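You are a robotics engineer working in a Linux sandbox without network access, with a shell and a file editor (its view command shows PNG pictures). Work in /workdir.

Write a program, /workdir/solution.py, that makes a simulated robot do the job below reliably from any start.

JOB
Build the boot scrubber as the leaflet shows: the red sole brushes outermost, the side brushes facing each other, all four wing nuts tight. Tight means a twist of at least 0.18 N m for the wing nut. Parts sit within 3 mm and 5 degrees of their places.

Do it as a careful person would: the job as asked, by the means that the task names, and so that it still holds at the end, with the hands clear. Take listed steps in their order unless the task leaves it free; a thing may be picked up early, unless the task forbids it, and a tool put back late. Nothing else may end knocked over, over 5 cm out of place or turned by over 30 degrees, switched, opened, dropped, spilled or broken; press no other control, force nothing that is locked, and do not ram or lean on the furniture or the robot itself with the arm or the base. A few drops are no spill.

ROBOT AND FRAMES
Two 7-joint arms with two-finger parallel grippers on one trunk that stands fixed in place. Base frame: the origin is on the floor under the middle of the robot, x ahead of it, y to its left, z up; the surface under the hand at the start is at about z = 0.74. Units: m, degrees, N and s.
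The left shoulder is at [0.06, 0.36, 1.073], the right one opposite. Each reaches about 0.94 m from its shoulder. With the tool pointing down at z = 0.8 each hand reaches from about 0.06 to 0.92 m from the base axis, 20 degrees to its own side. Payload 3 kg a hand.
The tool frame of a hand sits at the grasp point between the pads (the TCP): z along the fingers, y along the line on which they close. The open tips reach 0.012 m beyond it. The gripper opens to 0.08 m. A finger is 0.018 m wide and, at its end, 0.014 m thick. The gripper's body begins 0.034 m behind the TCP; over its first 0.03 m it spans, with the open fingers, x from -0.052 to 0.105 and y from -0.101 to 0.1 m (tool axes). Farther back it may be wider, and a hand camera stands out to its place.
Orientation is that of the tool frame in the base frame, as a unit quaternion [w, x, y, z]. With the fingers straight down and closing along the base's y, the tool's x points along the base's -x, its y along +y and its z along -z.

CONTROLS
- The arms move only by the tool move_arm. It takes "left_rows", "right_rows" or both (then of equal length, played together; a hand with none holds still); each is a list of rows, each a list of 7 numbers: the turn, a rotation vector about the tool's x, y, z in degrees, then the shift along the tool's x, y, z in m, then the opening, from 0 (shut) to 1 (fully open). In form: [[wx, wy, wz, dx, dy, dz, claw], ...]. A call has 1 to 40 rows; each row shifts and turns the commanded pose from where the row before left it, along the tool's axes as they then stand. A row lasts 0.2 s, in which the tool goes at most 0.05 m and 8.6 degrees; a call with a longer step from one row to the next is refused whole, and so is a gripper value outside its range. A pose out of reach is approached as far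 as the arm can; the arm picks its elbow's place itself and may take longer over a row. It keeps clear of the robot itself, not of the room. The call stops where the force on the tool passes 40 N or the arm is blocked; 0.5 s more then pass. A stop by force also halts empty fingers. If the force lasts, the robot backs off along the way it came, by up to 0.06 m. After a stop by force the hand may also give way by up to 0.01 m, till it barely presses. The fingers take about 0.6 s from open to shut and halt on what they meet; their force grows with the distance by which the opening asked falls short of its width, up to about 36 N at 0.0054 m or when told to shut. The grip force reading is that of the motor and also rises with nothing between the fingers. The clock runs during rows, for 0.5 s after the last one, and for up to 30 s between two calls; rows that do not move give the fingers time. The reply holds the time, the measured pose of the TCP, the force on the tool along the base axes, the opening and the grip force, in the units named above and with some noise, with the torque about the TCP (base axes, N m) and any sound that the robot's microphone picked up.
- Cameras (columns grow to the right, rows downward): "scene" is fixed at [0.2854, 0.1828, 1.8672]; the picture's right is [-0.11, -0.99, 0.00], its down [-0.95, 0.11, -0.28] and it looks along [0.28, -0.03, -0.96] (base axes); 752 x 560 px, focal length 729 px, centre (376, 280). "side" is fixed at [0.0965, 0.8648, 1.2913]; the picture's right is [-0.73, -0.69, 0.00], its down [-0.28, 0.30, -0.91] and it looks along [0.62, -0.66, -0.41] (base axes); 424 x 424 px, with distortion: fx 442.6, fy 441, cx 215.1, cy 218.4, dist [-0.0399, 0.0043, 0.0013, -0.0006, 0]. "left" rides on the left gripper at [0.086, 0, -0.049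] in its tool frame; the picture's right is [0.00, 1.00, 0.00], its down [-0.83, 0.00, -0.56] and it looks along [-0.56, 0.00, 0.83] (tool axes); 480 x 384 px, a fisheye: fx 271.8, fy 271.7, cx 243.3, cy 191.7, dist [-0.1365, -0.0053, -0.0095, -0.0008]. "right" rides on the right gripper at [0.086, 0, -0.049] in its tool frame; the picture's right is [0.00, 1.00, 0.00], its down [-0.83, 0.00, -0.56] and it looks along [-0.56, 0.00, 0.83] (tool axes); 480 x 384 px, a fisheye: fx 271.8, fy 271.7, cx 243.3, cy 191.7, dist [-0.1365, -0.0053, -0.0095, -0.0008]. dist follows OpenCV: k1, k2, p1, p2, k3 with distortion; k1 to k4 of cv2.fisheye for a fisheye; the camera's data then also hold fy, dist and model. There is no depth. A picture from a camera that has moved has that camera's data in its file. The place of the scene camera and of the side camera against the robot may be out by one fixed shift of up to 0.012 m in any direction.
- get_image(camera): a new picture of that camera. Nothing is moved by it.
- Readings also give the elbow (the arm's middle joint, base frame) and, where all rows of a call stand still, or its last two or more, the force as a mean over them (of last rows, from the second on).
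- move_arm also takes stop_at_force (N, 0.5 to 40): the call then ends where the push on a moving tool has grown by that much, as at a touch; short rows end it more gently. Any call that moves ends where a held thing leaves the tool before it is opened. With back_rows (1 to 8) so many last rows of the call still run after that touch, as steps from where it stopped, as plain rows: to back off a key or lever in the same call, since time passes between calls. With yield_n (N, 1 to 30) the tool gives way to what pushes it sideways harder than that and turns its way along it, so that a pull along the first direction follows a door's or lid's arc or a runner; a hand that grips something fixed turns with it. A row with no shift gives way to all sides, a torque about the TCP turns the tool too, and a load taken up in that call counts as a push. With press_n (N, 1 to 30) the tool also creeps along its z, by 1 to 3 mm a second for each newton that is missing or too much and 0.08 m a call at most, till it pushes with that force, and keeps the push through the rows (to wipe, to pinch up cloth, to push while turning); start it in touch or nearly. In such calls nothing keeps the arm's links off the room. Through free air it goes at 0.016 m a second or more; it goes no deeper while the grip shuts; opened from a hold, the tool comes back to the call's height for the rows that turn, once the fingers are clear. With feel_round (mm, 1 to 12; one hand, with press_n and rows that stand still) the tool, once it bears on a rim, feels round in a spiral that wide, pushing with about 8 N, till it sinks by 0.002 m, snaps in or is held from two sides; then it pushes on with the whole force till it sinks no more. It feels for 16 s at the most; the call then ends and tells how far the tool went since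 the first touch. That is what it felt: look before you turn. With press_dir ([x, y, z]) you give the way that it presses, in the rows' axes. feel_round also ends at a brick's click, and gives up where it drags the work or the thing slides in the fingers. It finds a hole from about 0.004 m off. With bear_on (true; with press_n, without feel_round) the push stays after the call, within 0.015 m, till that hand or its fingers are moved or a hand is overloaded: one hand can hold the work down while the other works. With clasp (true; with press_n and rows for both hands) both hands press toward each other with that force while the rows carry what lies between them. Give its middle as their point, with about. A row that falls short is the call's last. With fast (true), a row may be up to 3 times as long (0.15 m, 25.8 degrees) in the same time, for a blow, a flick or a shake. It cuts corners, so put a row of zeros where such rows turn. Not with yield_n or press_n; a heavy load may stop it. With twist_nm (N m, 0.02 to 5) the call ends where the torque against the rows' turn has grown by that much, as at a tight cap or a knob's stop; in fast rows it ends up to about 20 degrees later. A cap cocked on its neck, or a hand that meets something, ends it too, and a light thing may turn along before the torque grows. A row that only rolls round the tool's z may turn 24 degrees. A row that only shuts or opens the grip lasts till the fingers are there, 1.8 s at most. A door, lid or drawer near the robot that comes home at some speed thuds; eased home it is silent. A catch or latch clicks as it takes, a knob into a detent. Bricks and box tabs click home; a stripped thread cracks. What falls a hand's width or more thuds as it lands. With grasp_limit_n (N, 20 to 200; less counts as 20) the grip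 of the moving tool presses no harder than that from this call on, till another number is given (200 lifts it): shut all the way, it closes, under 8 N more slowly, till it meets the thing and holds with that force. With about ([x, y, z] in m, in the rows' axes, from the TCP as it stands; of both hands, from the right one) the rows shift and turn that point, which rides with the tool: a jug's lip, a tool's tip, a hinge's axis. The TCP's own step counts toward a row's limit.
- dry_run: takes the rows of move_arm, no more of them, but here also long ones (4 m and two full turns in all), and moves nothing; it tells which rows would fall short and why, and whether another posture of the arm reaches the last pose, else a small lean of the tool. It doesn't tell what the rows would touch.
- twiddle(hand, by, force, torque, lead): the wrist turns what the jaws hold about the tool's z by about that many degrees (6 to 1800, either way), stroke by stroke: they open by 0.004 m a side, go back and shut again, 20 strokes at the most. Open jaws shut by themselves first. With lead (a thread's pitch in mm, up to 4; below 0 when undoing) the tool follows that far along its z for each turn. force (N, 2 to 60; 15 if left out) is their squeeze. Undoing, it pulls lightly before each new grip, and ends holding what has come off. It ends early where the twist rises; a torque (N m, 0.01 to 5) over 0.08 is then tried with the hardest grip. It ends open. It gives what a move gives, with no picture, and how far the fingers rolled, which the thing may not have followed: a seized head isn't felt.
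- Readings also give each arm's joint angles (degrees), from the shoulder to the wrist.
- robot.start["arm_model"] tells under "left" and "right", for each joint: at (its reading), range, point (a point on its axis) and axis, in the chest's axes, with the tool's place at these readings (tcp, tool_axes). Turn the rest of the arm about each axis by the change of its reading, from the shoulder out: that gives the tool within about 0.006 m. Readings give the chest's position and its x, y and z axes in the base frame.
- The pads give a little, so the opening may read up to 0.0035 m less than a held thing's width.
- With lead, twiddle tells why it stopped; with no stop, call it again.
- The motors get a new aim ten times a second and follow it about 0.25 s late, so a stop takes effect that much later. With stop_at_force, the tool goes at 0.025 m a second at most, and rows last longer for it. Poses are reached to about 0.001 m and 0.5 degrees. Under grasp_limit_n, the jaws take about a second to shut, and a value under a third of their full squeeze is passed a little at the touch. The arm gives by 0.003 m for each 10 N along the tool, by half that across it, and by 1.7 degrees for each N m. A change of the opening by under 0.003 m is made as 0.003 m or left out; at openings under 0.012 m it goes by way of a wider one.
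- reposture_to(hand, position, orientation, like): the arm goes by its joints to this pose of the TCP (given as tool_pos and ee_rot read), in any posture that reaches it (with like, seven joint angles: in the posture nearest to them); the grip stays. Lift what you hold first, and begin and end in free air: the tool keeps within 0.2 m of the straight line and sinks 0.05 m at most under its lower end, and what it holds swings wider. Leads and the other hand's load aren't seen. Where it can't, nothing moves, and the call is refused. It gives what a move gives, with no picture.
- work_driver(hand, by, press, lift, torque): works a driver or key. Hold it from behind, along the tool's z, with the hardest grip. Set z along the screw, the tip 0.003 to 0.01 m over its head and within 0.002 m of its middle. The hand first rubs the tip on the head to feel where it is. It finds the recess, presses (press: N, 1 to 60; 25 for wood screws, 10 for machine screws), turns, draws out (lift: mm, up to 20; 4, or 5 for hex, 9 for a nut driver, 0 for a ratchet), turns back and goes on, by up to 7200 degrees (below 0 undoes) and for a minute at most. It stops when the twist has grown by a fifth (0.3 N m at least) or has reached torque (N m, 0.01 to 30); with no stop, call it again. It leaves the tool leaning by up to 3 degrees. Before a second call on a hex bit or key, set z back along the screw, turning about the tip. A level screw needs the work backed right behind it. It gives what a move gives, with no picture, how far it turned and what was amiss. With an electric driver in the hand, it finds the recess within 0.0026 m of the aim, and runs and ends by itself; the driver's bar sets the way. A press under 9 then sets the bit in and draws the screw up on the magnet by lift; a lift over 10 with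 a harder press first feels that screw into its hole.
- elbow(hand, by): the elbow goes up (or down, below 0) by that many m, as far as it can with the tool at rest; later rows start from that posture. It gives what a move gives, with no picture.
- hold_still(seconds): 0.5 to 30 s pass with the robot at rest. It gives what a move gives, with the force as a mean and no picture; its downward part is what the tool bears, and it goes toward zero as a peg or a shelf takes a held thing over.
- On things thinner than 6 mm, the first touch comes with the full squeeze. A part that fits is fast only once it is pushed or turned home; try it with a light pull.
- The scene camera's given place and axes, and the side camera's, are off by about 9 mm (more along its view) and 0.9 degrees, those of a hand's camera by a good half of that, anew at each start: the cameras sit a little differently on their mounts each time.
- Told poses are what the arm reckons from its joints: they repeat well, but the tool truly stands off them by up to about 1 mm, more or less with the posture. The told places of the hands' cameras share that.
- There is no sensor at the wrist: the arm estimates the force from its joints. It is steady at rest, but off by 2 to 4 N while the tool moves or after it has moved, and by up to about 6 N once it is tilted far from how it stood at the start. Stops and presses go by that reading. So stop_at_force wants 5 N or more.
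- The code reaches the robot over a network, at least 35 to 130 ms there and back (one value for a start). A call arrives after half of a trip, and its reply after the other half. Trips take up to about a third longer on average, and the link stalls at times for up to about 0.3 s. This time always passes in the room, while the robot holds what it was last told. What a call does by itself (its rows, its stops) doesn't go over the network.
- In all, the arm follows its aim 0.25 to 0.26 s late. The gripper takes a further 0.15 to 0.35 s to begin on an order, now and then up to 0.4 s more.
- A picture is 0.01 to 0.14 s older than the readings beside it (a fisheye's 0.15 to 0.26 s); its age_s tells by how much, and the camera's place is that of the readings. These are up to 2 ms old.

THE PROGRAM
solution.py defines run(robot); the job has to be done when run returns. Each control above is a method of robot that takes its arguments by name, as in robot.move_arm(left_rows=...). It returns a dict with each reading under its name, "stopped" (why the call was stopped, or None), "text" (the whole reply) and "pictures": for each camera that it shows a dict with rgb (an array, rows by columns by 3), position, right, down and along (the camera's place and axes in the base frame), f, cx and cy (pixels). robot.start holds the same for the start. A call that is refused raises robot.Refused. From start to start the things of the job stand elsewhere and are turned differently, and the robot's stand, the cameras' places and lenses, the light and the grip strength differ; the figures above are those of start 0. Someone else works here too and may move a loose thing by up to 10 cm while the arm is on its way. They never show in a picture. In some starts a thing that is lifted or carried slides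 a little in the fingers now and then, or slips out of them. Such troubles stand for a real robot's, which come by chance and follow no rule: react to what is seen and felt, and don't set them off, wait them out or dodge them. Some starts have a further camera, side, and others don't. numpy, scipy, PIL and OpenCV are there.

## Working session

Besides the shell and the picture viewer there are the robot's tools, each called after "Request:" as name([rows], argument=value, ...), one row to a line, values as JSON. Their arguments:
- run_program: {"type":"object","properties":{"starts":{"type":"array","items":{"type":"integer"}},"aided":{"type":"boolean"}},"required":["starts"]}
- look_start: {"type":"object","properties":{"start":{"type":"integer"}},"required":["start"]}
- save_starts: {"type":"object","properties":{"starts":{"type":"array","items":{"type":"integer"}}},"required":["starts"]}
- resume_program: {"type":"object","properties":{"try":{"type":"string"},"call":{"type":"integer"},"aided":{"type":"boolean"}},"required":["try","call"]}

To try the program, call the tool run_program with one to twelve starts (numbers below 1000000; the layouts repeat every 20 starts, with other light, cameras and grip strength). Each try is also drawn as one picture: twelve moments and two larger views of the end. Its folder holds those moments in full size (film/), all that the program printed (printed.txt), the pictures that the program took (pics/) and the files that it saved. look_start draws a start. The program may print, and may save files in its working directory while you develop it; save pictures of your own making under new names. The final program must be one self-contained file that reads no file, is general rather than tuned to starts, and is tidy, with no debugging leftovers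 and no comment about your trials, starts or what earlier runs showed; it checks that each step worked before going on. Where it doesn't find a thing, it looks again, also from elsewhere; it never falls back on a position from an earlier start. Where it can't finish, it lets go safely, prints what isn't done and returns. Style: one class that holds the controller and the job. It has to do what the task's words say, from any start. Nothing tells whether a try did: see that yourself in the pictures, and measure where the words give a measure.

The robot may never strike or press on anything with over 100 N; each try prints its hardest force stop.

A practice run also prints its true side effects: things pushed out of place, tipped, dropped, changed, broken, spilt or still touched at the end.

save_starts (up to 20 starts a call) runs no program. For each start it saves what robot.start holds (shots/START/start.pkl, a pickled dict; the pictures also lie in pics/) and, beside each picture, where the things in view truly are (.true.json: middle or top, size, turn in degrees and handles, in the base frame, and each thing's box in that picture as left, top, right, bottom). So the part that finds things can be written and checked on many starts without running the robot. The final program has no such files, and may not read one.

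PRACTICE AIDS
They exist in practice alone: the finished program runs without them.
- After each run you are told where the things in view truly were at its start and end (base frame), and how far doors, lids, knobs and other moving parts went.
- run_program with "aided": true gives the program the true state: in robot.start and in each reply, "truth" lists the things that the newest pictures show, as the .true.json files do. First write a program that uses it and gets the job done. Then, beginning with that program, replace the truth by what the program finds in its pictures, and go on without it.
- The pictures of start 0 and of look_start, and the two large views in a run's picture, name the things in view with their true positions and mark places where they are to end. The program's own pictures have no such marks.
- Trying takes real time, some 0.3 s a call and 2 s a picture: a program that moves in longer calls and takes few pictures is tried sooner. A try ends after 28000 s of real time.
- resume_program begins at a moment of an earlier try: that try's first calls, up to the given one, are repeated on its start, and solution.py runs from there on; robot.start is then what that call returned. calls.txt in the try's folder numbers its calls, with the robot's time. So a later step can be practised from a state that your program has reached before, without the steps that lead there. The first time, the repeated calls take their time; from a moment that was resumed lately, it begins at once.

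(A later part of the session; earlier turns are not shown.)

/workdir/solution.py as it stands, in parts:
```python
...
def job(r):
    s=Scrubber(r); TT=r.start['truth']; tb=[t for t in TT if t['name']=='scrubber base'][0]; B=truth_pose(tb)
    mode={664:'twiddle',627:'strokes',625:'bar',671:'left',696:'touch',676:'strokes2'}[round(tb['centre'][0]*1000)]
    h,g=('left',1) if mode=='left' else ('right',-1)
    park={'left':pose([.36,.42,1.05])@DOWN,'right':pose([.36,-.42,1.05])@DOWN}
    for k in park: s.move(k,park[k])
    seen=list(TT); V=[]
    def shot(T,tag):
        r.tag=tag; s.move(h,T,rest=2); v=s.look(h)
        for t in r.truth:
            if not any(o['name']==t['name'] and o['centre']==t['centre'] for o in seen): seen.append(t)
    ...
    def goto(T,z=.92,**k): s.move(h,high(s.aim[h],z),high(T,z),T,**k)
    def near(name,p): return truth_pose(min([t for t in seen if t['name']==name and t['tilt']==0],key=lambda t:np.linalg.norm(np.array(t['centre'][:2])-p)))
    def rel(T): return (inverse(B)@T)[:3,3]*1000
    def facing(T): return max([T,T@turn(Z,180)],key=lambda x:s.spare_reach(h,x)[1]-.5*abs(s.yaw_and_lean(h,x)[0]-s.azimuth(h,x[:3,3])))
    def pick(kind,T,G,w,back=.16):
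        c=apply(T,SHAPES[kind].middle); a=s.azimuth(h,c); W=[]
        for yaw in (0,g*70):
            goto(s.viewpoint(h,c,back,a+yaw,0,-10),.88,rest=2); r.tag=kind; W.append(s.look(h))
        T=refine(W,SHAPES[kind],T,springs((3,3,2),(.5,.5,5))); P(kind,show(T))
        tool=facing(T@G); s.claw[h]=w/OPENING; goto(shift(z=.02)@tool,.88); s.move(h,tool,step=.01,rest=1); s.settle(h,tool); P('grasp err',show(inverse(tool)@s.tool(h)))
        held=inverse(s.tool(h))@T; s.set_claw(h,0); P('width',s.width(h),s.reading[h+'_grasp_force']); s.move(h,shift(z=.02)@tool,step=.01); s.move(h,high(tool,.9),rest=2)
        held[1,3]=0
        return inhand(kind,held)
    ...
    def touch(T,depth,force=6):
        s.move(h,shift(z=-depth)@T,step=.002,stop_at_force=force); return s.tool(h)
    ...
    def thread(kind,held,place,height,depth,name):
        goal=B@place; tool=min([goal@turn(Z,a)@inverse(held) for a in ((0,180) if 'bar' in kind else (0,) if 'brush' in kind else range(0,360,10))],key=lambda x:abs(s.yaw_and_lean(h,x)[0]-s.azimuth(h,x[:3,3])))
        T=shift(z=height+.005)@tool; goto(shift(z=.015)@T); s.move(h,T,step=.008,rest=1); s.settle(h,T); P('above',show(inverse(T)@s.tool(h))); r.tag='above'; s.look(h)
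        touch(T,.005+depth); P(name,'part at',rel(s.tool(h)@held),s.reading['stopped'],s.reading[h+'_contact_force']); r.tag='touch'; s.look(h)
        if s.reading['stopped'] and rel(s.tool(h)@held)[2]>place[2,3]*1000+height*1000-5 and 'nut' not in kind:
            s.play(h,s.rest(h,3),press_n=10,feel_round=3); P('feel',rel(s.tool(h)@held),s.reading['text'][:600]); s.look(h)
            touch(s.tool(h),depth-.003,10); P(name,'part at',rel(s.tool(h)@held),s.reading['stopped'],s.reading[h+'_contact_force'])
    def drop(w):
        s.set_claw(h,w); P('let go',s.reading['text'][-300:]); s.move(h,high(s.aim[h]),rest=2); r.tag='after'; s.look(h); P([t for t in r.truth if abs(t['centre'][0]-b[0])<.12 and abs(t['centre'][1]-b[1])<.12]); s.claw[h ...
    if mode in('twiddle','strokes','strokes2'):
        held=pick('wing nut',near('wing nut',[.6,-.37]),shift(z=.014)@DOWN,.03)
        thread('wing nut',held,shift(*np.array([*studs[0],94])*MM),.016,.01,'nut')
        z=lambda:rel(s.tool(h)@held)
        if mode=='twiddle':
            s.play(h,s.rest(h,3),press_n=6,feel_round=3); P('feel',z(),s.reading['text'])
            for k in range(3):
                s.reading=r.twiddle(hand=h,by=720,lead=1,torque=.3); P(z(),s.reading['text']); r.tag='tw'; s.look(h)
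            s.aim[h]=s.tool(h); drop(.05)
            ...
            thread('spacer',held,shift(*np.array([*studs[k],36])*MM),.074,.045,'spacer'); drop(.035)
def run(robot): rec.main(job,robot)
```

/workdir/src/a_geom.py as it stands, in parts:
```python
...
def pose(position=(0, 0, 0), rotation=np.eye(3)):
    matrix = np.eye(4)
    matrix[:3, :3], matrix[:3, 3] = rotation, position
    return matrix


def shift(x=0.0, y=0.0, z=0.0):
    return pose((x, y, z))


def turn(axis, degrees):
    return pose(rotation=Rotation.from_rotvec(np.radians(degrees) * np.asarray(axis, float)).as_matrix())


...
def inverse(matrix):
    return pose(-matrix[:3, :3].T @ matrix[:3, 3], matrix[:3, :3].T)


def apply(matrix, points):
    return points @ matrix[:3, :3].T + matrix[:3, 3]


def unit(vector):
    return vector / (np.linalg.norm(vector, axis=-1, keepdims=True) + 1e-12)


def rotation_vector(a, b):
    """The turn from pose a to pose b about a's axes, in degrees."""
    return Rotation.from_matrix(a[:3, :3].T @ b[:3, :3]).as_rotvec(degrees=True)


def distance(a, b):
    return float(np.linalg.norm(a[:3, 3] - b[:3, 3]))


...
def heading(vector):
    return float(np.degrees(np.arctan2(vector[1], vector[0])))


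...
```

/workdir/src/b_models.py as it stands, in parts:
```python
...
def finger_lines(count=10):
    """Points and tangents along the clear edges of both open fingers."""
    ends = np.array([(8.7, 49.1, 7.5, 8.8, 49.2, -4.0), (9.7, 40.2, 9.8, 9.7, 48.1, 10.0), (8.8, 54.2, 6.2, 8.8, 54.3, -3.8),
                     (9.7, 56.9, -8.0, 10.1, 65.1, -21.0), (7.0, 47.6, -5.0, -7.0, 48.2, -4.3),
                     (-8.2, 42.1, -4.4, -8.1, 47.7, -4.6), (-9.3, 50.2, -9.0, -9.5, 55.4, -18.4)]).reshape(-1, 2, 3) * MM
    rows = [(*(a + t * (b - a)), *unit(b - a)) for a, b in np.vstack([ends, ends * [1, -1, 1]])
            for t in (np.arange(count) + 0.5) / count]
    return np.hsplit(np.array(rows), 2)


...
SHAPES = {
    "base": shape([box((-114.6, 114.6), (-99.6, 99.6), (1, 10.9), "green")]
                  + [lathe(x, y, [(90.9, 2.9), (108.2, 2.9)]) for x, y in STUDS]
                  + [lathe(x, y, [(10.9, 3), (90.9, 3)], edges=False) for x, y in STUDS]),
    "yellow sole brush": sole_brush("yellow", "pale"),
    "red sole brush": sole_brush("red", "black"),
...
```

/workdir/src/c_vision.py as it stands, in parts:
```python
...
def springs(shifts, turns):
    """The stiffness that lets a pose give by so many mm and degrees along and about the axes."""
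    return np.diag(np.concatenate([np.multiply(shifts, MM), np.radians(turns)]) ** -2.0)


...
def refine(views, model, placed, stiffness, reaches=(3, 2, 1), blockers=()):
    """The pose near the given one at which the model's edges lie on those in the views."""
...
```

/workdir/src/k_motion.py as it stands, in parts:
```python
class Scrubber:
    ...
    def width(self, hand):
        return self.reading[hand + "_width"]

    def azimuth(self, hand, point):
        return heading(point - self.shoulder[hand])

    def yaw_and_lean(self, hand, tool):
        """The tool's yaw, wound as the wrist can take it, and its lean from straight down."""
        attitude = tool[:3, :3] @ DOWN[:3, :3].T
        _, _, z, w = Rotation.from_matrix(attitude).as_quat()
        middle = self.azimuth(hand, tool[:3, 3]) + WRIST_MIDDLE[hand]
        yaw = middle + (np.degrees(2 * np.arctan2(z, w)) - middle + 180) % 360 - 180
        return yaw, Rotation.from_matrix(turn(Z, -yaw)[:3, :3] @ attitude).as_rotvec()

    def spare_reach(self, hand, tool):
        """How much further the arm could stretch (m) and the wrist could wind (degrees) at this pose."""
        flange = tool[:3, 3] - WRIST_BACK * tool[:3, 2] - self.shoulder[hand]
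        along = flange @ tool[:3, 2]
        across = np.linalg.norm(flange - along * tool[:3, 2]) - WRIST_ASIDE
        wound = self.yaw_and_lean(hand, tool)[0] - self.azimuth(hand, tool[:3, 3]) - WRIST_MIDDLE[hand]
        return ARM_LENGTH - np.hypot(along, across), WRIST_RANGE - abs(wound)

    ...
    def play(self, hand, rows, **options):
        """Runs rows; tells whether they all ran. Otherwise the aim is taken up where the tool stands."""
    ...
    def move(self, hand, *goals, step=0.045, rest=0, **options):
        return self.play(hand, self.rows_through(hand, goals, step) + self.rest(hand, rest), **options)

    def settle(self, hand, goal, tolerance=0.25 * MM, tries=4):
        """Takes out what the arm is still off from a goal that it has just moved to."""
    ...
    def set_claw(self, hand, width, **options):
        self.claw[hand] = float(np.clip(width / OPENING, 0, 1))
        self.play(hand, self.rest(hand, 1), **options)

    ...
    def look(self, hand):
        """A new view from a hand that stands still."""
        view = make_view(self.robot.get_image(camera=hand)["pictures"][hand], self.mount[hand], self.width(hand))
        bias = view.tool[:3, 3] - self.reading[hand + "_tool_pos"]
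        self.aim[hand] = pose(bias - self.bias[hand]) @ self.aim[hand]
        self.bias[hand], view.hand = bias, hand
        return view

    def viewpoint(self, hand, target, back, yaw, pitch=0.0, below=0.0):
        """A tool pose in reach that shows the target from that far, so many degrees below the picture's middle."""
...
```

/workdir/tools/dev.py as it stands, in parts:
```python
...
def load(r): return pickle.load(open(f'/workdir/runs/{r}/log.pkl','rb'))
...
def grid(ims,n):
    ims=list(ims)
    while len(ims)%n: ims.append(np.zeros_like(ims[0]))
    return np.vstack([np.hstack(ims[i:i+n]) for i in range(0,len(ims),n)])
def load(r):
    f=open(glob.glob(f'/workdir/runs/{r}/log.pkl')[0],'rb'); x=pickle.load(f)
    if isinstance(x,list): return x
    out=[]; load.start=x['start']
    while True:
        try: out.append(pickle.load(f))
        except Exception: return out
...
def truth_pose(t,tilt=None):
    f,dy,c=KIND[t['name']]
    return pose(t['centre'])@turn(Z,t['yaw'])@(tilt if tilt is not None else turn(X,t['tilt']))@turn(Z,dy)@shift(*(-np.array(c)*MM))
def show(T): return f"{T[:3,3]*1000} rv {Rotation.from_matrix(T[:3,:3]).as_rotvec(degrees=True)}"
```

```bash
cd /workdir/runs; sed -n 24,34p 009_start19/calls2.txt | cut -c1-260; sed -n 35,66p 009_start14/out.txt; sed -n 24,40p 009_start17/calls2.txt | cut -c1-150; cat > /tmp/a.py <<'E'
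import sys; sys.path.insert(0,'/workdir/tools')
from dev import *
ims=[]
for r,tags in (('009_start19',('held red sole brush','above','after','held spacer')),('009_start17',('held clamp bar','above','touch','after')),('009_start11',('held wing nut','above','touch','tw'))):
    L=load(r)
    for t in tags: ims.append([d for d in L if d['tag']==t][0]['rgb'][:,:,::-1])
cv2.imwrite('/workdir/v/a.png',grid(ims,4))
E
python3 /tmp/a.py
```

```text
24 44.6 move_arm l 2  [0.6629, 0.2867, 0.7638] w 0.042 0.0 F [0.8, -0.9, 0.3] T [-0.03, 0.08, -0.13]  
25 45.6 move_arm l 2  [0.6628, 0.2877, 0.7624] w 0.042 0.2 F [0.6, -1.2, -1.3] T [-0.03, 0.22, -0.06]  
26 46.6 move_arm l 2  [0.6623, 0.2869, 0.7624] w 0.042 0.0 F [1.3, -0.7, -1.9] T [0.01, 0.36, 0.02]  
27 48.3 move_arm l 1  [0.6623, 0.2868, 0.7624] w 0.0258 20.9 F [1.2, -0.7, -1.7] T [-0.04, 0.35, 0.0]  
28 49.5 move_arm l 3  [0.6619, 0.2873, 0.7826] w 0.0258 21.5 F [0.1, -0.6, -5.2] T [-0.02, -0.01, -0.2]  
29 51.2 move_arm l 5  [0.6618, 0.2867, 0.8999] w 0.0258 21.0 F [-0.9, -1.0, -2.7] T [0.05, -0.11, 0.05]  
30 pic left #9 held red sole brush
31 54.2 move_arm l 12  [0.739, -0.0522, 0.8749] w 0.0 16.8 F [-1.0, -0.1, -2.2] T [-0.06, -0.1, 0.06] stopped in row 11 (left hand): the held thing left the tool; the commanded pose is now the {'heard': 'thud', 'stopped in row 11 (left hand)': 'the held thing 
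32 57.5 move_arm l 13  [0.7399, -0.0521, 0.8015] w 0.0 16.4 F [-14.9, 9.2, 28.6] T [0.14, 0.22, 0.19]  
33 58.3 move_arm l 2  [0.7413, -0.0522, 0.8014] w 0.0 16.7 F [-2.2, 2.0, 2.7] T [-0.12, 0.04, -0.14] stopped in row 2 (left hand): the force on the tool passed its limit at 50 N (the readings {'stops so far': '1, the hardest at 50 N', 'stopped in row 2 (left h
34 59.4 move_arm l 2  [0.7413, -0.0522, 0.8014] w 0.0 16.6 F [-10.7, 8.2, 30.2] T [0.17, 0.07, -0.12]  {'stops so far': '1, the hardest at 50 N'}
109.8     corr [-0.21  0.09  0.07] rv [-0.23 -0.11  0.  ]
110.7     corr [ 0.29 -0.11  0.37] rv [ 0.34 -0.11 -0.  ]
111.7     corr [ 0.19 -0.21  0.27] rv [-0.23 -0.11  0.  ]
112.8     down [ 0.29 -0.21 -0.83] rv [ 0.34  0.34 -0.  ]
113.8     down [-0.61  0.09  0.77] rv [-0.23 -0.11  0.  ]
114.7     down [ 0.59 -0.01 -0.13] rv [-0.23 -0.11  0.  ]
115.7 move [ 0.07  0.31 -0.56] rv [-0.23 -0.11  0.  ]
116.7     corr [0.07 0.41 0.34] rv [ 0.34 -0.11 -0.  ]
117.6     corr [ 0.27 -0.89  0.14] rv [-0.23 -0.11  0.  ]
118.6     corr [ 0.07  0.41 -0.86] rv [ 0.34  0.46 -0.  ]
119.6     down [-0.23 -0.19  0.44] rv [-0.23 -0.11  0.  ]
120.5     down [0.07 0.11 0.64] rv [-0.23 -0.11  0.  ]
121.5     down [-0.23  0.21 -0.56] rv [ 0.34 -0.11 -0.  ]
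122.6 move [-0.63 -0.07 -0.14] rv [ 0.34 -0.11 -0.  ]
123.6     corr [ 0.37  0.33 -0.04] rv [-0.23 -0.11  0.  ]
124.5     corr [-0.43 -0.07  0.06] rv [ 0.23  0.23 -0.  ]
125.5     corr [ 0.57 -0.07 -0.04] rv [ 0.11  0.23 -0.  ]
126.5     down [-0.23 -0.27 -0.24] rv [-0.34 -0.34  0.  ]
127.4     down [-0.33 -0.07 -0.14] rv [ 0.11  0.23 -0.  ]
128.4     down [0.37 0.23 0.46] rv [ 0.11  0.23 -0.  ]
real 165 s, cpu 2 s, calls 91, pics 13
24 pic right #10 clamp bar
25 43.5 move_arm r 23  [0.5347, -0.2856, 0.7821] w 0.0451 0.1 F [0.8, 0.5, 1.5] T [-0.1, 0.07, 0.01]  
26 44.8 move_arm r 4  [0.5346, -0.2857, 0.7615] w 0.0451 0.1 F [1.0, 0.9, 2.5] T [-0.12, 0.2, 0.03]  
27 45.8 move_arm r 2  [0.5345, -0.2857, 0.7615] w 0.0451 0.0 F [1.1, 0.9, 2.7] T [-0.12, 0.2, 0.02]  
28 46.7 move_arm r 2  [0.5346, -0.2857, 0.7615] w 0.0451 0.0 F [0.8, 0.7, 5.1] T [-0.12, 0.27, 0.03]  
29 47.7 move_arm r 2  [0.5345, -0.2862, 0.7614] w 0.0451 0.1 F [0.7, 2.1, 4.9] T [-0.12, 0.13, -0.04]  
30 48.7 move_arm r 2  [0.5346, -0.2864, 0.7616] w 0.0451 0.3 F [-1.0, -0.2, 11.3] T [0.06, 0.34, 0.02]  
31 50.0 move_arm r 1  [0.5355, -0.2865, 0.7616] w 0.0265 0.1 F [0.4, 0.9, 1.7] T [-0.1, 0.02, -0.02] stopped in row 1 (right hand): the force on the t
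32 50.9 move_arm r 2  [0.534, -0.2851, 0.7804] w 0.0235 22.1 F [0.6, 0.0, -0.3] T [-0.02, 0.15, -0.04]  {'stops so far': '1, the hardest at 40 N'}
33 52.5 move_arm r 5  [0.5343, -0.2851, 0.9006] w 0.0235 22.0 F [0.9, 1.0, -1.3] T [-0.03, 0.17, -0.05]  {'stops so far': '1, the hardest at 40 N'}
34 pic right #11 held clamp bar
35 55.9 move_arm r 14  [0.6242, -0.1188, 0.8846] w 0.0235 22.0 F [0.5, 0.7, 0.4] T [-0.07, 0.22, -0.11]  {'stops so far': '1, the hardest at 40 N'}
36 57.0 move_arm r 3  [0.6246, -0.1187, 0.8695] w 0.0235 22.0 F [0.4, 2.1, -0.1] T [-0.09, 0.12, -0.13]  {'stops so far': '1, the hardest at 40 N'}
37 58.0 move_arm r 2  [0.6246, -0.1191, 0.8693] w 0.0235 22.3 F [0.8, 1.4, 0.1] T [-0.06, 0.12, -0.15]  {'stops so far': '1, the hardest at 40 N'}
38 59.0 move_arm r 2  [0.6247, -0.1192, 0.8701] w 0.0235 22.3 F [0.9, 1.9, 0.0] T [-0.14, 0.16, -0.15]  {'stops so far': '1, the hardest at 40 N'}
39 59.9 move_arm r 2  [0.6247, -0.1191, 0.8698] w 0.0235 22.1 F [0.7, 1.0, -0.4] T [0.0, 0.09, -0.09]  {'stops so far': '1, the hardest at 40 N'}
40 60.9 move_arm r 2  [0.6246, -0.1192, 0.8697] w 0.0235 22.4 F [0.7, 1.0, -0.4] T [0.02, 0.09, -0.09]  {'stops so far': '1, the hardest at 40 N'}
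```

View /workdir/v/a.png

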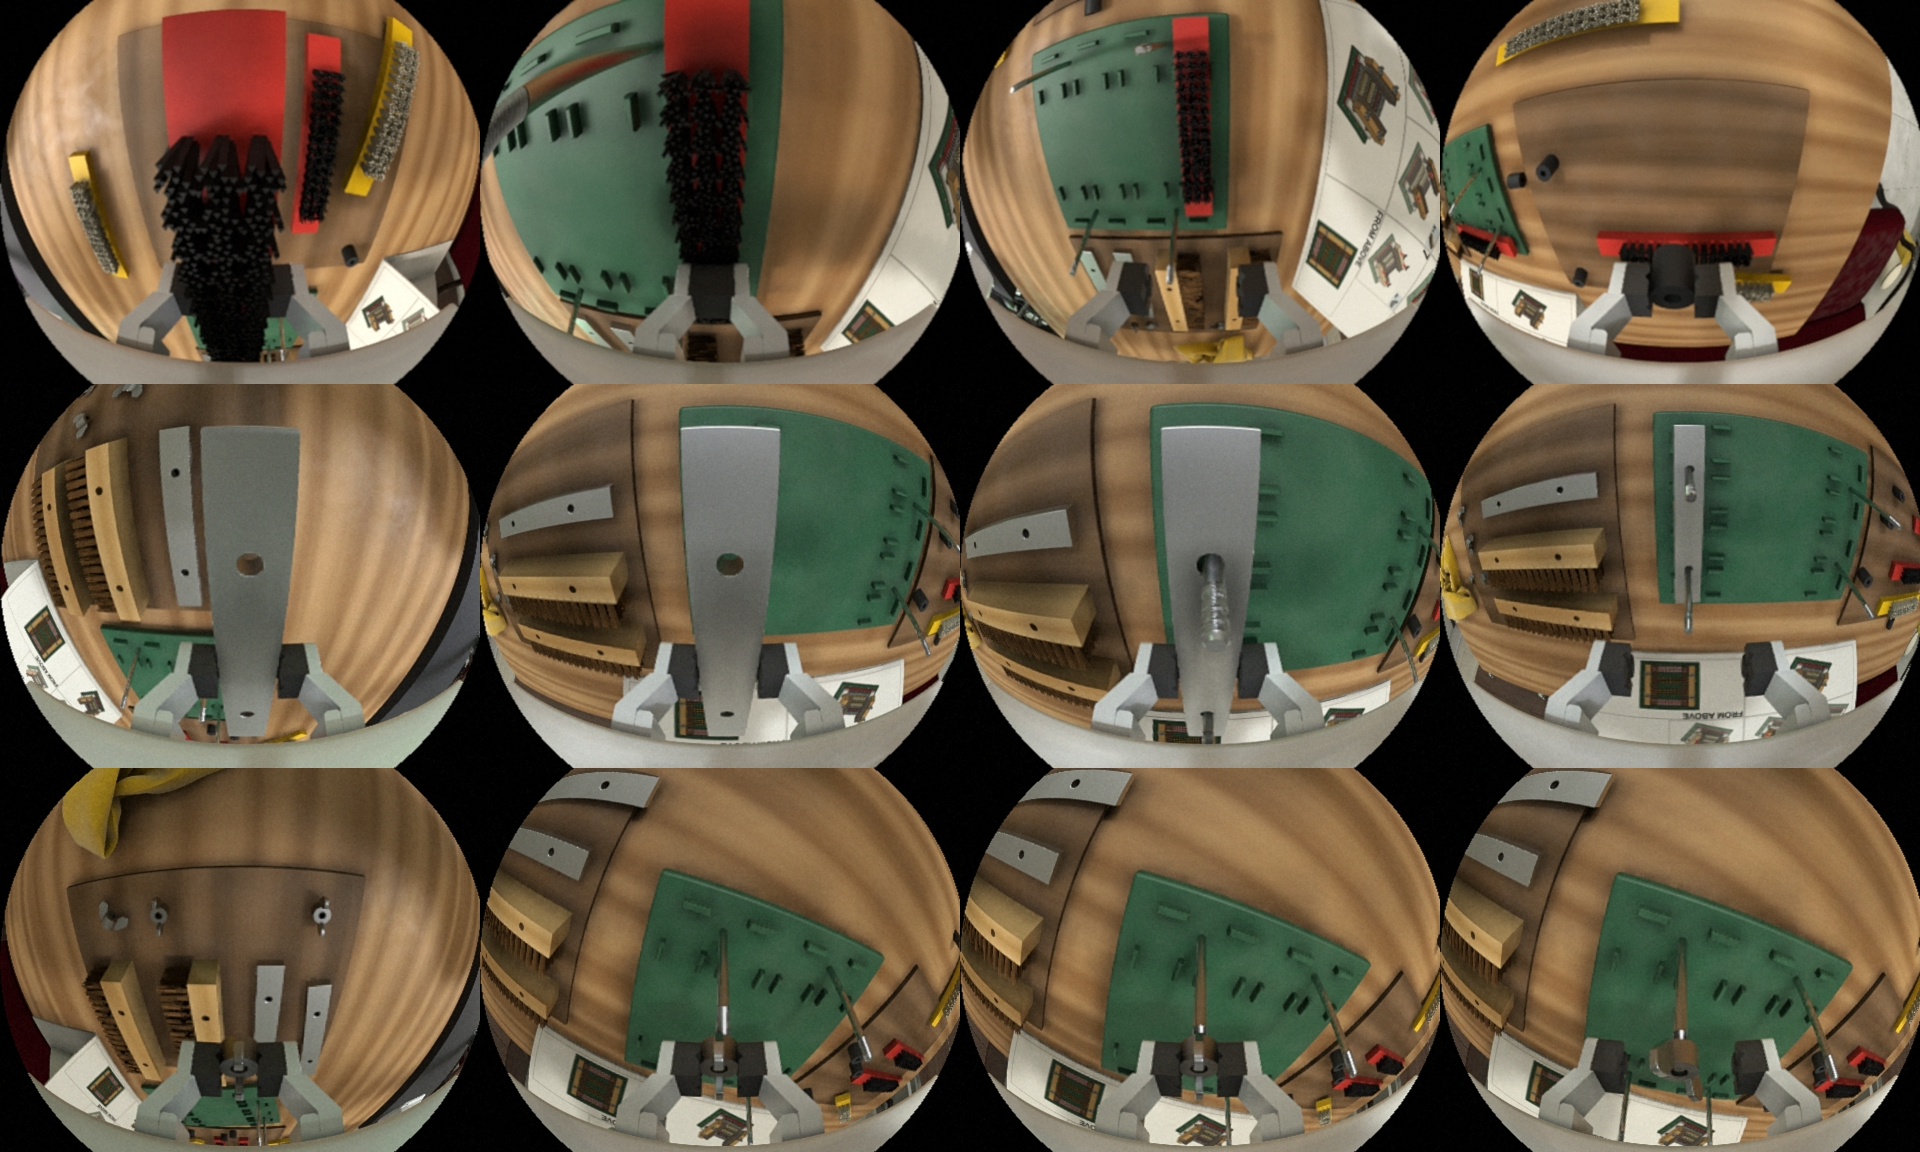

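```bash
cd /workdir; python3 - <<'E'
s=open('/workdir/src/b_models.py').read()
s=s.replace('''[(8.7, 49.1, 7.5, 8.8, 49.2, -4.0), (9.7, 40.2, 9.8, 9.7, 48.1, 10.0), (8.8, 54.2, 6.2, 8.8, 54.3, -3.8),
                     (9.7, 56.9, -8.0, 10.1, 65.1, -21.0), (7.0, 47.6, -5.0, -7.0, 48.2, -4.3),
                     (-8.2, 42.1, -4.4, -8.1, 47.7, -4.6), (-9.3, 50.2, -9.0, -9.5, 55.4, -18.4)]''','''[(8.7, 49.1, 6.7, 8.8, 49.2, -4.8), (9.7, 40.2, 9.0, 9.7, 48.1, 9.2), (8.8, 54.2, 5.4, 8.8, 54.3, -4.6),
                     (9.7, 56.9, -8.8, 10.1, 65.1, -21.8), (7.0, 47.6, -5.8, -7.0, 48.2, -5.1),
                     (-8.2, 42.1, -5.2, -8.1, 47.7, -5.4), (-9.3, 50.2, -9.8, -9.5, 55.4, -19.2)]''')
s=s.replace('(1, 10.9)','(1, 11.7)').replace('(90.9, 2.9), (108.2, 2.9)','(91.7, 2.9), (109, 2.9)').replace('(10.9, 3), (90.9, 3)','(11.7, 3), (91.7, 3)')
open('/workdir/src/b_models.py','w').write(s)
s=open('/workdir/solution.py').read()
s=s.replace("{664:'twiddle',627:'strokes',625:'bar',671:'left',696:'touch',676:'strokes2'}","{664:'strokes',627:'strokes2',625:'lynut',706:'side',696:'lynut',676:'strokes3',633:'left'}")
s=s.replace("s.move(h,tool,step=.01,rest=1); s.settle(h,tool); P","s.move(h,tool,step=.01,rest=1); P").replace(" s.settle(h,T); P('above'"," P('above'")
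s=s.replace("T=refine(W,SHAPES[kind],T,springs((3,3,2),(.5,.5,5)))","T=refine(W,SHAPES[kind],shift(z=-.0003)@T,springs((3,3,.05),(.1,.1,5)))")
s=s.replace("tool=facing(T@G)","tool=facing(T@G) if flip else T@G").replace("w,back=.16)","w,back=.16,flip=True)")
s=s.replace("def near(name,p): return truth_pose(min([t for t in seen if t['name']==name and t['tilt']==0]","def near(name,p,tilt=0): return truth_pose(min([t for t in seen if t['name']==name and t['tilt']==tilt]")
s=s.replace("key=lambda x:abs(s.yaw_and_lean(h,x)[0]-s.azimuth(h,x[:3,3])))","key=lambda x:abs(s.yaw_and_lean(h,x)[0]-s.azimuth(h,x[:3,3])-(135 if 'nut' in kind else 0)))")
a=s.index("    if mode in('twiddle'"); b=s.index("def run(")
s=s[:a]+'''    def nuttruth(): r.tag='open'; s.look(h); P([(t['centre'],t['yaw'],t['foot_top_z']) for t in r.truth if t['name']=='wing nut' and t['centre'][2]>.78])
    if mode.startswith('strokes'):
        held=pick('wing nut',near('wing nut',[.6,-.37]),shift(z=.015)@DOWN,.03)
        thread('wing nut',held,shift(*np.array([*studs[0],94])*MM),.016,.012,'nut')
        z=lambda:rel(s.tool(h)@held)
        for k in range(28):
            opt=dict(strokes={},strokes2=dict(twist_nm=.5),strokes3=dict(twist_nm=.35))[mode]
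            rows=[[0,0,22.5,0,0,0,0]]*8
            if mode=='strokes3': s.play(h,[[0,0,5,0,0,0,0]]); rows[0]=[0,0,17.5,0,0,0,0]
            a0=s.aim[h]; s.play(h,rows,**opt)
            P(k,z(),s.width(h),s.reading[h+'_contact_force'],s.reading[h+'_ft_torque'],(s.reading['stopped'] or '')[:60],{a:b for a,b in s.reading.items() if a not in r.start and a!='truth' and 'allow' not in a and 'stopped' not in a})
            if s.reading['stopped']:
                done=rotation_vector(a0,s.aim[h])[2]%360; n=int((180-done)/22.5)+1; s.play(h,[[0,0,(180-done)/n,0,0,0,0]]*n); P('  rest',s.width(h),s.reading[h+'_ft_torque'],s.reading['stopped'])
            wide=s.width(h)>.016
            s.set_claw(h,.046)
            if k%4==0 or wide: nuttruth()
            if wide: break
            s.play(h,[[0,0,-22.5,0,0,0,s.claw[h]]]*8+[[0,0,0,0,0,.0005,s.claw[h]]]); s.set_claw(h,0)
        drop(.05)
    if mode=='side':
        for xs,gz in ((85,.026),(-85,.02)):
            T=near('side brush',[.5,-.3]); seen[:]=[t for t in seen if t['name']!='side brush' or distance(truth_pose(t),T)>.01]
            held=pick('side brush',T,shift(y=.014,z=gz)@DOWN,.064,.2)
            v=s.look(h); v.camera=s.mount[h]; v.tool=np.eye(4); held=refine([v],SHAPES['side brush'],pose([0,.014*np.sign(-held[1,1]),0])@held,springs((2,3,2),(3,3,3)),(6,4,3,2,1,1)); P('held',show(held))
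            thread('side brush',held,shift(xs*MM,0,58*MM)@turn(Z,90*np.sign(xs)),52*MM,.035,'side'); drop(.066)
    if mode in('lynut','left'):
      for k in range(2):
        name='wing nut' if mode=='lynut' else 'spacer'
        T=near(name,[.5,g*.37],90); seen[:]=[t for t in seen if t['name']!=name or distance(truth_pose(t),T)>.001]
        c=apply(T,np.array([0,0,.0135 if mode=='lynut' else .011])); up=T[:3,2]
        best=[]
        for sgn in ((1,) if mode=='lynut' else (1,-1)):
          for pitch,later in ((-25,48),(42,-28)):
            # tool x at pitch 0 points along -heading; turn(Y,+) lifts the camera
            yaw=heading(up*sgn)+(0 if pitch<0 else 180)
            for yaw in (yaw,yaw+180):
                tool=pose(c)@turn(Z,yaw)@turn(Y,pitch)@DOWN
                low=min(apply(tool,np.array([[.009,0,.012],[-.009,0,.012]]))[:,2]); floor=c[2]-(.007 if mode=='lynut' else .0088)
                corner=apply(tool,np.array([.009*np.sign(-pitch)*np.sign(1),0,.012])); corner=min(apply(tool,np.array([[.009,0,.012],[-.009,0,.012]])),key=lambda p:p[2])
                # the pad's low corner stands 2 mm over the floor, with the contact on its diagonal
                diag=unit(tool[:3,3]-corner); t=(c[2]-floor-.002)/diag[2]; tool=pose(c-t*diag-corner)@tool
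                G=inverse(T)@tool; after=turn(Y,later)@DOWN@inverse(G)
                if after[2,2]*sgn>.8: best.append((s.spare_reach(h,tool),pitch,later,G,sgn))
        P([(b[0],b[1]) for b in best]); _,pitch,later,G,sgn=max(best,key=lambda b:min(b[0][0]*1000,b[0][1]))
        held=pick(name,T,G,.05 if mode=='lynut' else .03,flip=False); held=inverse(G)
        spot=np.array([.45+.06*k,g*.12,TABLE]); tool=turn(Z,0)@turn(Y,later)@DOWN; P('tilt',np.degrees(np.arccos((tool@held)[2,2])))
        pts=apply(tool@held,SHAPES[name].corners); low=pts[:,2].min(); tip=min(apply(tool,np.array([[.009,0,.012],[-.009,0,.012]]))[:,2]); P('part low',low,'tip low',tip)
        tool=pose(spot-[*pts.mean(0)[:2],min(low,tip)-.001])@tool
        goto(shift(z=.01)@tool,.86); touch(shift(z=.01)@tool,.01,6); P(s.reading['stopped'],s.width(h)); r.tag='down'; s.look(h)
        s.set_claw(h,.055); s.move(h,shift(z=.03)@s.aim[h]); goto(s.viewpoint(h,spot,.16,0,0,-10),.86,rest=2); r.tag='stood'; s.look(h); P(spot,[(t['centre'],t['yaw'],t['tilt']) for t in r.truth if t['name']==name and t['centre'][0]<.56 and abs(t['centre'][1])<.2])
        s.claw[h]=1
'''+s[b:]
open('/workdir/solution.py','w').write(s)
E
python3 -c "import solution"
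```

```text
(no output)
```

Request:
run_program(starts=[10,11,12,13,14,15,17], aided=true)

```text
start 10: the program ran to its end; ended at 95 s after 57 calls; force stops 0; side effects: none; picture: runs/010_start10/film.png
truly, at the start (base frame, m): scrubber base middle [0.706, 0.006, 0.795], turned 177.0 degrees; stiff sole brush middle [0.728, 0.337, 0.765], turned -90.0 degrees; soft sole brush middle [0.503, 0.295, 0.761], turned -168.0 degrees; soft sole brush middle [0.794, 0.337, 0.765], turned -90.0 degrees; stiff sole brush middle [0.662, 0.337, 0.765], turned -90.0 degrees; clamp bar middle [0.584, -0.235, 0.754], turned 0.0 degrees; side brush middle [0.712, -0.235, 0.767], turned 0.0 degrees; clamp bar middle [0.64, -0.235, 0.754], turned 0.0 degrees; side brush middle [0.798, -0.235, 0.767], turned 0.0 degrees; spacer middle [0.502, 0.378, 0.751], turned 155.0 degrees; spacer middle [0.665, 0.216, 0.76], turned -18.0 degrees; spacer middle [0.623, 0.173, 0.76], turned 101.0 degrees; spacer middle [0.84, 0.278, 0.751], turned -8.0 degrees; wing nut middle [0.626, -0.394, 0.756], turned -59.0 degrees; wing nut middle [0.667, -0.37, 0.758], turned -90.0 degrees; wing nut middle [0.733, -0.37, 0.758], turned -90.0 degrees
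truly, at the end (base frame, m): scrubber base middle [0.706, 0.006, 0.795], turned 177.0 degrees; stiff sole brush middle [0.728, 0.337, 0.765], turned -90.0 degrees; soft sole brush middle [0.503, 0.295, 0.761], turned -168.0 degrees; soft sole brush middle [0.794, 0.337, 0.765], turned -90.0 degrees; stiff sole brush middle [0.662, 0.337, 0.765], turned -90.0 degrees; clamp bar middle [0.584, -0.235, 0.754], turned 0.0 degrees; side brush middle [0.635, 0.01, 0.78], turned -2.0 degrees; clamp bar middle [0.64, -0.235, 0.754], turned 0.0 degrees; side brush middle [0.777, 0.002, 0.78], turned 177.0 degrees; spacer middle [0.502, 0.378, 0.751], turned 155.0 degrees; spacer middle [0.665, 0.216, 0.76], turned -18.0 degrees; spacer middle [0.623, 0.173, 0.76], turned 101.0 degrees; spacer middle [0.84, 0.278, 0.751], turned -8.0 degrees; wing nut middle [0.626, -0.394, 0.756], turned -59.0 degrees; wing nut middle [0.667, -0.37, 0.758], turned -90.0 degrees; wing nut middle [0.733, -0.37, 0.758], turned -90.0 degrees

start 11: the program ran to its end; ended at 278 s after 154 calls; force stops 0; side effects: none; picture: runs/010_start11/film.png
truly, at the start (base frame, m): scrubber base middle [0.664, 0.026, 0.795], turned -169.0 degrees; stiff sole brush middle [0.678, 0.337, 0.765], turned -90.0 degrees; soft sole brush middle [0.446, 0.302, 0.761], turned 4.0 degrees; soft sole brush middle [0.782, 0.355, 0.765], turned -121.0 degrees; stiff sole brush middle [0.612, 0.337, 0.765], turned -90.0 degrees; clamp bar middle [0.532, -0.212, 0.754], turned -174.0 degrees; side brush middle [0.662, -0.235, 0.767], turned 0.0 degrees; clamp bar middle [0.59, -0.235, 0.754], turned 0.0 degrees; side brush middle [0.748, -0.235, 0.767], turned 0.0 degrees; spacer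 middle [0.421, 0.228, 0.751], turned 55.0 degrees; spacer middle [0.638, 0.178, 0.76], turned 44.0 degrees; spacer middle [0.662, 0.215, 0.76], turned -97.0 degrees; spacer middle [0.744, 0.197, 0.76], turned -90.0 degrees; wing nut middle [0.551, -0.37, 0.758], turned -90.0 degrees; wing nut middle [0.617, -0.37, 0.758], turned -90.0 degrees; wing nut middle [0.683, -0.37, 0.758], turned -90.0 degrees
truly, at the end (base frame, m): scrubber base middle [0.628, -0.014, 0.795], turned 157.0 degrees; stiff sole brush middle [0.678, 0.337, 0.765], turned -90.0 degrees; soft sole brush middle [0.446, 0.302, 0.761], turned 4.0 degrees; soft sole brush middle [0.782, 0.355, 0.765], turned -121.0 degrees; stiff sole brush middle [0.612, 0.337, 0.765], turned -90.0 degrees; clamp bar middle [0.533, -0.223, 0.754], turned -178.0 degrees; side brush middle [0.661, -0.254, 0.767], turned -3.0 degrees; clamp bar middle [0.589, -0.249, 0.754], turned -3.0 degrees; side brush middle [0.747, -0.257, 0.767], turned -3.0 degrees; spacer middle [0.421, 0.228, 0.751], turned 55.0 degrees; spacer middle [0.638, 0.178, 0.76], turned 44.0 degrees; spacer middle [0.662, 0.215, 0.76], turned -97.0 degrees; spacer middle [0.744, 0.197, 0.76], turned -90.0 degrees; wing nut middle [0.541, -0.382, 0.758], turned -93.0 degrees; wing nut middle [0.532, -0.023, 0.845], turned -44.0 degrees; wing nut middle [0.675, -0.389, 0.758], turned -93.0 degrees

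start 12: the program ran to its end; ended at 297 s after 185 calls; force stops 0; side effects: none; picture: runs/010_start12/film.png
truly, at the start (base frame, m): scrubber base middle [0.676, -0.009, 0.795], turned 0.0 degrees; stiff sole brush middle [0.678, 0.337, 0.765], turned -90.0 degrees; soft sole brush middle [0.534, 0.373, 0.765], turned -99.0 degrees; soft sole brush middle [0.778, 0.337, 0.765], turned 80.0 degrees; stiff sole brush middle [0.612, 0.337, 0.765], turned -90.0 degrees; clamp bar middle [0.514, -0.191, 0.754], turned -176.0 degrees; side brush middle [0.662, -0.235, 0.767], turned 0.0 degrees; clamp bar middle [0.59, -0.235, 0.754], turned 0.0 degrees; side brush middle [0.748, -0.235, 0.767], turned 0.0 degrees; spacer middle [0.45, 0.218, 0.751], turned -121.0 degrees; spacer middle [0.608, 0.154, 0.751], turned -123.0 degrees; spacer middle [0.574, 0.185, 0.76], turned 79.0 degrees; spacer middle [0.762, 0.187, 0.76], turned -70.0 degrees; wing nut middle [0.551, -0.37, 0.758], turned -90.0 degrees; wing nut middle [0.606, -0.362, 0.756], turned 71.0 degrees; wing nut middle [0.694, -0.355, 0.756], turned 175.0 degrees
truly, at the end (base frame, m): scrubber base middle [0.62, -0.026, 0.795], turned -5.0 degrees; stiff sole brush middle [0.678, 0.337, 0.765], turned -90.0 degrees; soft sole brush middle [0.534, 0.373, 0.765], turned -99.0 degrees; soft sole brush middle [0.778, 0.337, 0.765], turned 80.0 degrees; stiff sole brush middle [0.612, 0.337, 0.765], turned -90.0 degrees; clamp bar middle [0.513, -0.204, 0.754], turned -176.0 degrees; side brush middle [0.662, -0.235, 0.767], turned 0.0 degrees; clamp bar middle [0.59, -0.235, 0.754], turned 0.0 degrees; side brush middle [0.748, -0.236, 0.767], turned 0.0 degrees;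 spacer middle [0.45, 0.218, 0.751], turned -121.0 degrees; spacer middle [0.608, 0.154, 0.751], turned -123.0 degrees; spacer middle [0.574, 0.185, 0.76], turned 79.0 degrees; spacer middle [0.762, 0.187, 0.76], turned -70.0 degrees; wing nut middle [0.532, -0.065, 0.845], turned -24.0 degrees; wing nut middle [0.606, -0.362, 0.756], turned 71.0 degrees; wing nut middle [0.694, -0.356, 0.756], turned 175.0 degrees

start 13: the program ran to its end; ended at 270 s after 154 calls; force stops 2, the hardest at 40 N; side effects: none; picture: runs/010_start13/film.png
truly, at the start (base frame, m): scrubber base middle [0.627, 0.006, 0.795], turned -94.0 degrees; stiff sole brush middle [0.678, 0.337, 0.765], turned -90.0 degrees; soft sole brush middle [0.499, 0.355, 0.764], turned 124.0 degrees; soft sole brush middle [0.752, 0.389, 0.765], turned 93.0 degrees; stiff sole brush middle [0.612, 0.337, 0.765], turned -90.0 degrees; clamp bar middle [0.534, -0.235, 0.754], turned 0.0 degrees; side brush middle [0.662, -0.235, 0.767], turned 0.0 degrees; clamp bar middle [0.59, -0.235, 0.754], turned 0.0 degrees; side brush middle [0.748, -0.235, 0.767], turned 0.0 degrees; spacer middle [0.554, 0.242, 0.76], turned -7.0 degrees; spacer middle [0.57, 0.156, 0.751], turned -32.0 degrees; spacer middle [0.696, 0.17, 0.76], turned -165.0 degrees; spacer middle [0.766, 0.19, 0.76], turned -146.0 degrees; wing nut middle [0.798, -0.151, 0.747], turned -95.0 degrees; wing nut middle [0.617, -0.37, 0.758], turned -90.0 degrees; wing nut middle [0.683, -0.37, 0.758], turned -90.0 degrees
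truly, at the end (base frame, m): scrubber base middle [0.594, 0.024, 0.795], turned -106.0 degrees; stiff sole brush middle [0.678, 0.344, 0.765], turned -92.0 degrees; soft sole brush middle [0.499, 0.364, 0.763], turned 125.0 degrees; soft sole brush middle [0.754, 0.394, 0.765], turned 92.0 degrees; stiff sole brush middle [0.613, 0.346, 0.765], turned -91.0 degrees; clamp bar middle [0.534, -0.235, 0.754], turned 0.0 degrees; side brush middle [0.662, -0.235, 0.767], turned 0.0 degrees; clamp bar middle [0.59, -0.235, 0.754], turned 0.0 degrees; side brush middle [0.748, -0.235, 0.767], turned 0.0 degrees; spacer middle [0.553, 0.251, 0.76], turned -8.0 degrees; spacer middle [0.54, 0.169, 0.751], turned -74.0 degrees; spacer middle [0.693, 0.177, 0.76], turned -167.0 degrees; spacer middle [0.762, 0.195, 0.76], turned -147.0 degrees; wing nut middle [0.798, -0.151, 0.747], turned -95.0 degrees; wing nut middle [0.527, -0.045, 0.845], turned -26.0 degrees; wing nut middle [0.683, -0.37, 0.758], turned -90.0 degrees

start 14: the program ran to its end; ended at 84 s after 50 calls; force stops 1, the hardest at 45 N; side effects: none; picture: runs/010_start14/film.png
truly, at the start (base frame, m): scrubber base middle [0.696, 0.006, 0.795], turned -96.0 degrees; stiff sole brush middle [0.663, 0.326, 0.765], turned -86.0 degrees; soft sole brush middle [0.498, 0.313, 0.763], turned 109.0 degrees; soft sole brush middle [0.744, 0.393, 0.765], turned -103.0 degrees; stiff sole brush middle [0.613, 0.334, 0.765], turned -90.0 degrees; clamp bar middle [0.527, -0.229, 0.754], turned 175.0 degrees; side brush middle [0.662, -0.235, 0.767], turned 0.0 degrees; clamp bar middle [0.59, -0.235, 0.754], turned 0.0 degrees; side brush middle [0.748, -0.235, 0.767],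 turned 0.0 degrees; spacer middle [0.548, 0.194, 0.76], turned -90.0 degrees; spacer middle [0.585, 0.175, 0.76], turned -163.0 degrees; spacer middle [0.617, 0.149, 0.749], turned -7.0 degrees; spacer middle [0.727, 0.232, 0.76], turned 52.0 degrees; wing nut middle [0.549, -0.402, 0.756], turned -177.0 degrees; wing nut middle [0.639, -0.348, 0.756], turned 50.0 degrees; wing nut middle [0.683, -0.37, 0.758], turned -90.0 degrees
truly, at the end (base frame, m): scrubber base middle [0.696, 0.006, 0.795], turned -96.0 degrees; stiff sole brush middle [0.663, 0.326, 0.765], turned -86.0 degrees; soft sole brush middle [0.498, 0.313, 0.763], turned 109.0 degrees; soft sole brush middle [0.744, 0.393, 0.765], turned -103.0 degrees; stiff sole brush middle [0.613, 0.334, 0.765], turned -90.0 degrees; clamp bar middle [0.527, -0.229, 0.754], turned 175.0 degrees; side brush middle [0.662, -0.233, 0.767], turned 0.0 degrees; clamp bar middle [0.59, -0.235, 0.754], turned 0.0 degrees; side brush middle [0.748, -0.235, 0.767], turned 0.0 degrees; spacer middle [0.548, 0.194, 0.76], turned -90.0 degrees; spacer middle [0.585, 0.175, 0.76], turned -163.0 degrees; spacer middle [0.617, 0.149, 0.749], turned -7.0 degrees; spacer middle [0.727, 0.232, 0.76], turned 52.0 degrees; wing nut middle [0.447, -0.12, 0.749], turned 90.0 degrees; wing nut middle [0.639, -0.348, 0.756], turned 50.0 degrees; wing nut middle [0.683, -0.37, 0.758], turned -90.0 degrees

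start 15: the program ran to its end; ended at 86 s after 50 calls; force stops 1, the hardest at 40 N; side effects: none; picture: runs/010_start15/film.png
truly, at the start (base frame, m): scrubber base middle [0.633, 0.106, 0.795], turned -91.0 degrees; stiff sole brush middle [0.766, 0.406, 0.765], turned 174.0 degrees; soft sole brush middle [0.465, 0.447, 0.761], turned -47.0 degrees; soft sole brush middle [0.714, 0.302, 0.765], turned -5.0 degrees; stiff sole brush middle [0.614, 0.435, 0.765], turned -92.0 degrees; clamp bar middle [0.528, -0.131, 0.754], turned 0.0 degrees; side brush middle [0.655, -0.131, 0.767], turned 0.0 degrees; clamp bar middle [0.584, -0.131, 0.754], turned 0.0 degrees; side brush middle [0.741, -0.131, 0.767], turned 0.0 degrees; spacer middle [0.532, 0.306, 0.76], turned -7.0 degrees; spacer middle [0.65, 0.246, 0.749], turned 178.0 degrees; spacer middle [0.575, 0.381, 0.76], turned -91.0 degrees; spacer middle [0.791, 0.356, 0.749], turned 90.0 degrees; wing nut middle [0.726, -0.266, 0.756], turned 102.0 degrees; wing nut middle [0.585, -0.255, 0.756], turned -73.0 degrees; wing nut middle [0.654, -0.253, 0.756], turned 55.0 degrees
truly, at the end (base frame, m): scrubber base middle [0.633, 0.106, 0.795], turned -91.0 degrees; stiff sole brush middle [0.767, 0.41, 0.765], turned 175.0 degrees; soft sole brush middle [0.465, 0.447, 0.761], turned -47.0 degrees; soft sole brush middle [0.714, 0.302, 0.765], turned -5.0 degrees; stiff sole brush middle [0.614, 0.435, 0.765], turned -92.0 degrees; clamp bar middle [0.528, -0.131, 0.754], turned 0.0 degrees; side brush middle [0.655, -0.131, 0.767], turned 0.0 degrees; clamp bar middle [0.584, -0.131, 0.754], turned 0.0 degrees; side brush middle [0.741, -0.131, 0.767], turned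 0.0 degrees; spacer middle [0.532, 0.306, 0.76], turned -7.0 degrees; spacer middle [0.457, 0.118, 0.751], turned -124.0 degrees; spacer middle [0.575, 0.381, 0.76], turned -91.0 degrees; spacer middle [0.554, 0.123, 0.763], turned 91.0 degrees; wing nut middle [0.726, -0.266, 0.756], turned 102.0 degrees; wing nut middle [0.585, -0.255, 0.756], turned -73.0 degrees; wing nut middle [0.654, -0.253, 0.756], turned 55.0 degrees

start 17: the program ran to its end; ended at 86 s after 50 calls; force stops 1, the hardest at 46 N; side effects: none; picture: runs/010_start17/film.png
truly, at the start (base frame, m): scrubber base middle [0.625, -0.035, 0.795], turned -90.0 degrees; stiff sole brush middle [0.673, 0.271, 0.765], turned -89.0 degrees; soft sole brush middle [0.471, 0.255, 0.762], turned 45.0 degrees; soft sole brush middle [0.739, 0.272, 0.765], turned -89.0 degrees; stiff sole brush middle [0.585, 0.327, 0.765], turned -89.0 degrees; clamp bar middle [0.534, -0.285, 0.754], turned 0.0 degrees; side brush middle [0.662, -0.285, 0.767], turned 0.0 degrees; clamp bar middle [0.59, -0.285, 0.754], turned 0.0 degrees; side brush middle [0.734, -0.284, 0.767], turned -3.0 degrees; spacer middle [0.556, 0.153, 0.76], turned 173.0 degrees; spacer middle [0.685, 0.106, 0.76], turned 111.0 degrees; spacer middle [0.6, 0.126, 0.76], turned -63.0 degrees; spacer middle [0.795, 0.266, 0.749], turned -81.0 degrees; wing nut middle [0.584, -0.445, 0.756], turned 144.0 degrees; wing nut middle [0.634, -0.423, 0.756], turned 157.0 degrees; wing nut middle [0.69, -0.405, 0.756], turned 110.0 degrees
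truly, at the end (base frame, m): scrubber base middle [0.625, -0.035, 0.795], turned -90.0 degrees; stiff sole brush middle [0.673, 0.271, 0.765], turned -89.0 degrees; soft sole brush middle [0.471, 0.255, 0.762], turned 45.0 degrees; soft sole brush middle [0.739, 0.272, 0.765], turned -89.0 degrees; stiff sole brush middle [0.585, 0.327, 0.765], turned -89.0 degrees; clamp bar middle [0.534, -0.285, 0.754], turned 0.0 degrees; side brush middle [0.662, -0.285, 0.767], turned 0.0 degrees; clamp bar middle [0.59, -0.285, 0.754], turned 0.0 degrees; side brush middle [0.734, -0.284, 0.767], turned -3.0 degrees; spacer middle [0.556, 0.153, 0.76], turned 173.0 degrees; spacer middle [0.685, 0.106, 0.76], turned 111.0 degrees; spacer middle [0.6, 0.126, 0.76], turned -63.0 degrees; spacer middle [0.795, 0.266, 0.749], turned -81.0 degrees; wing nut middle [0.447, -0.12, 0.749], turned 91.0 degrees; wing nut middle [0.635, -0.423, 0.756], turned 157.0 degrees; wing nut middle [0.69, -0.405, 0.756], turned 110.0 degrees
```

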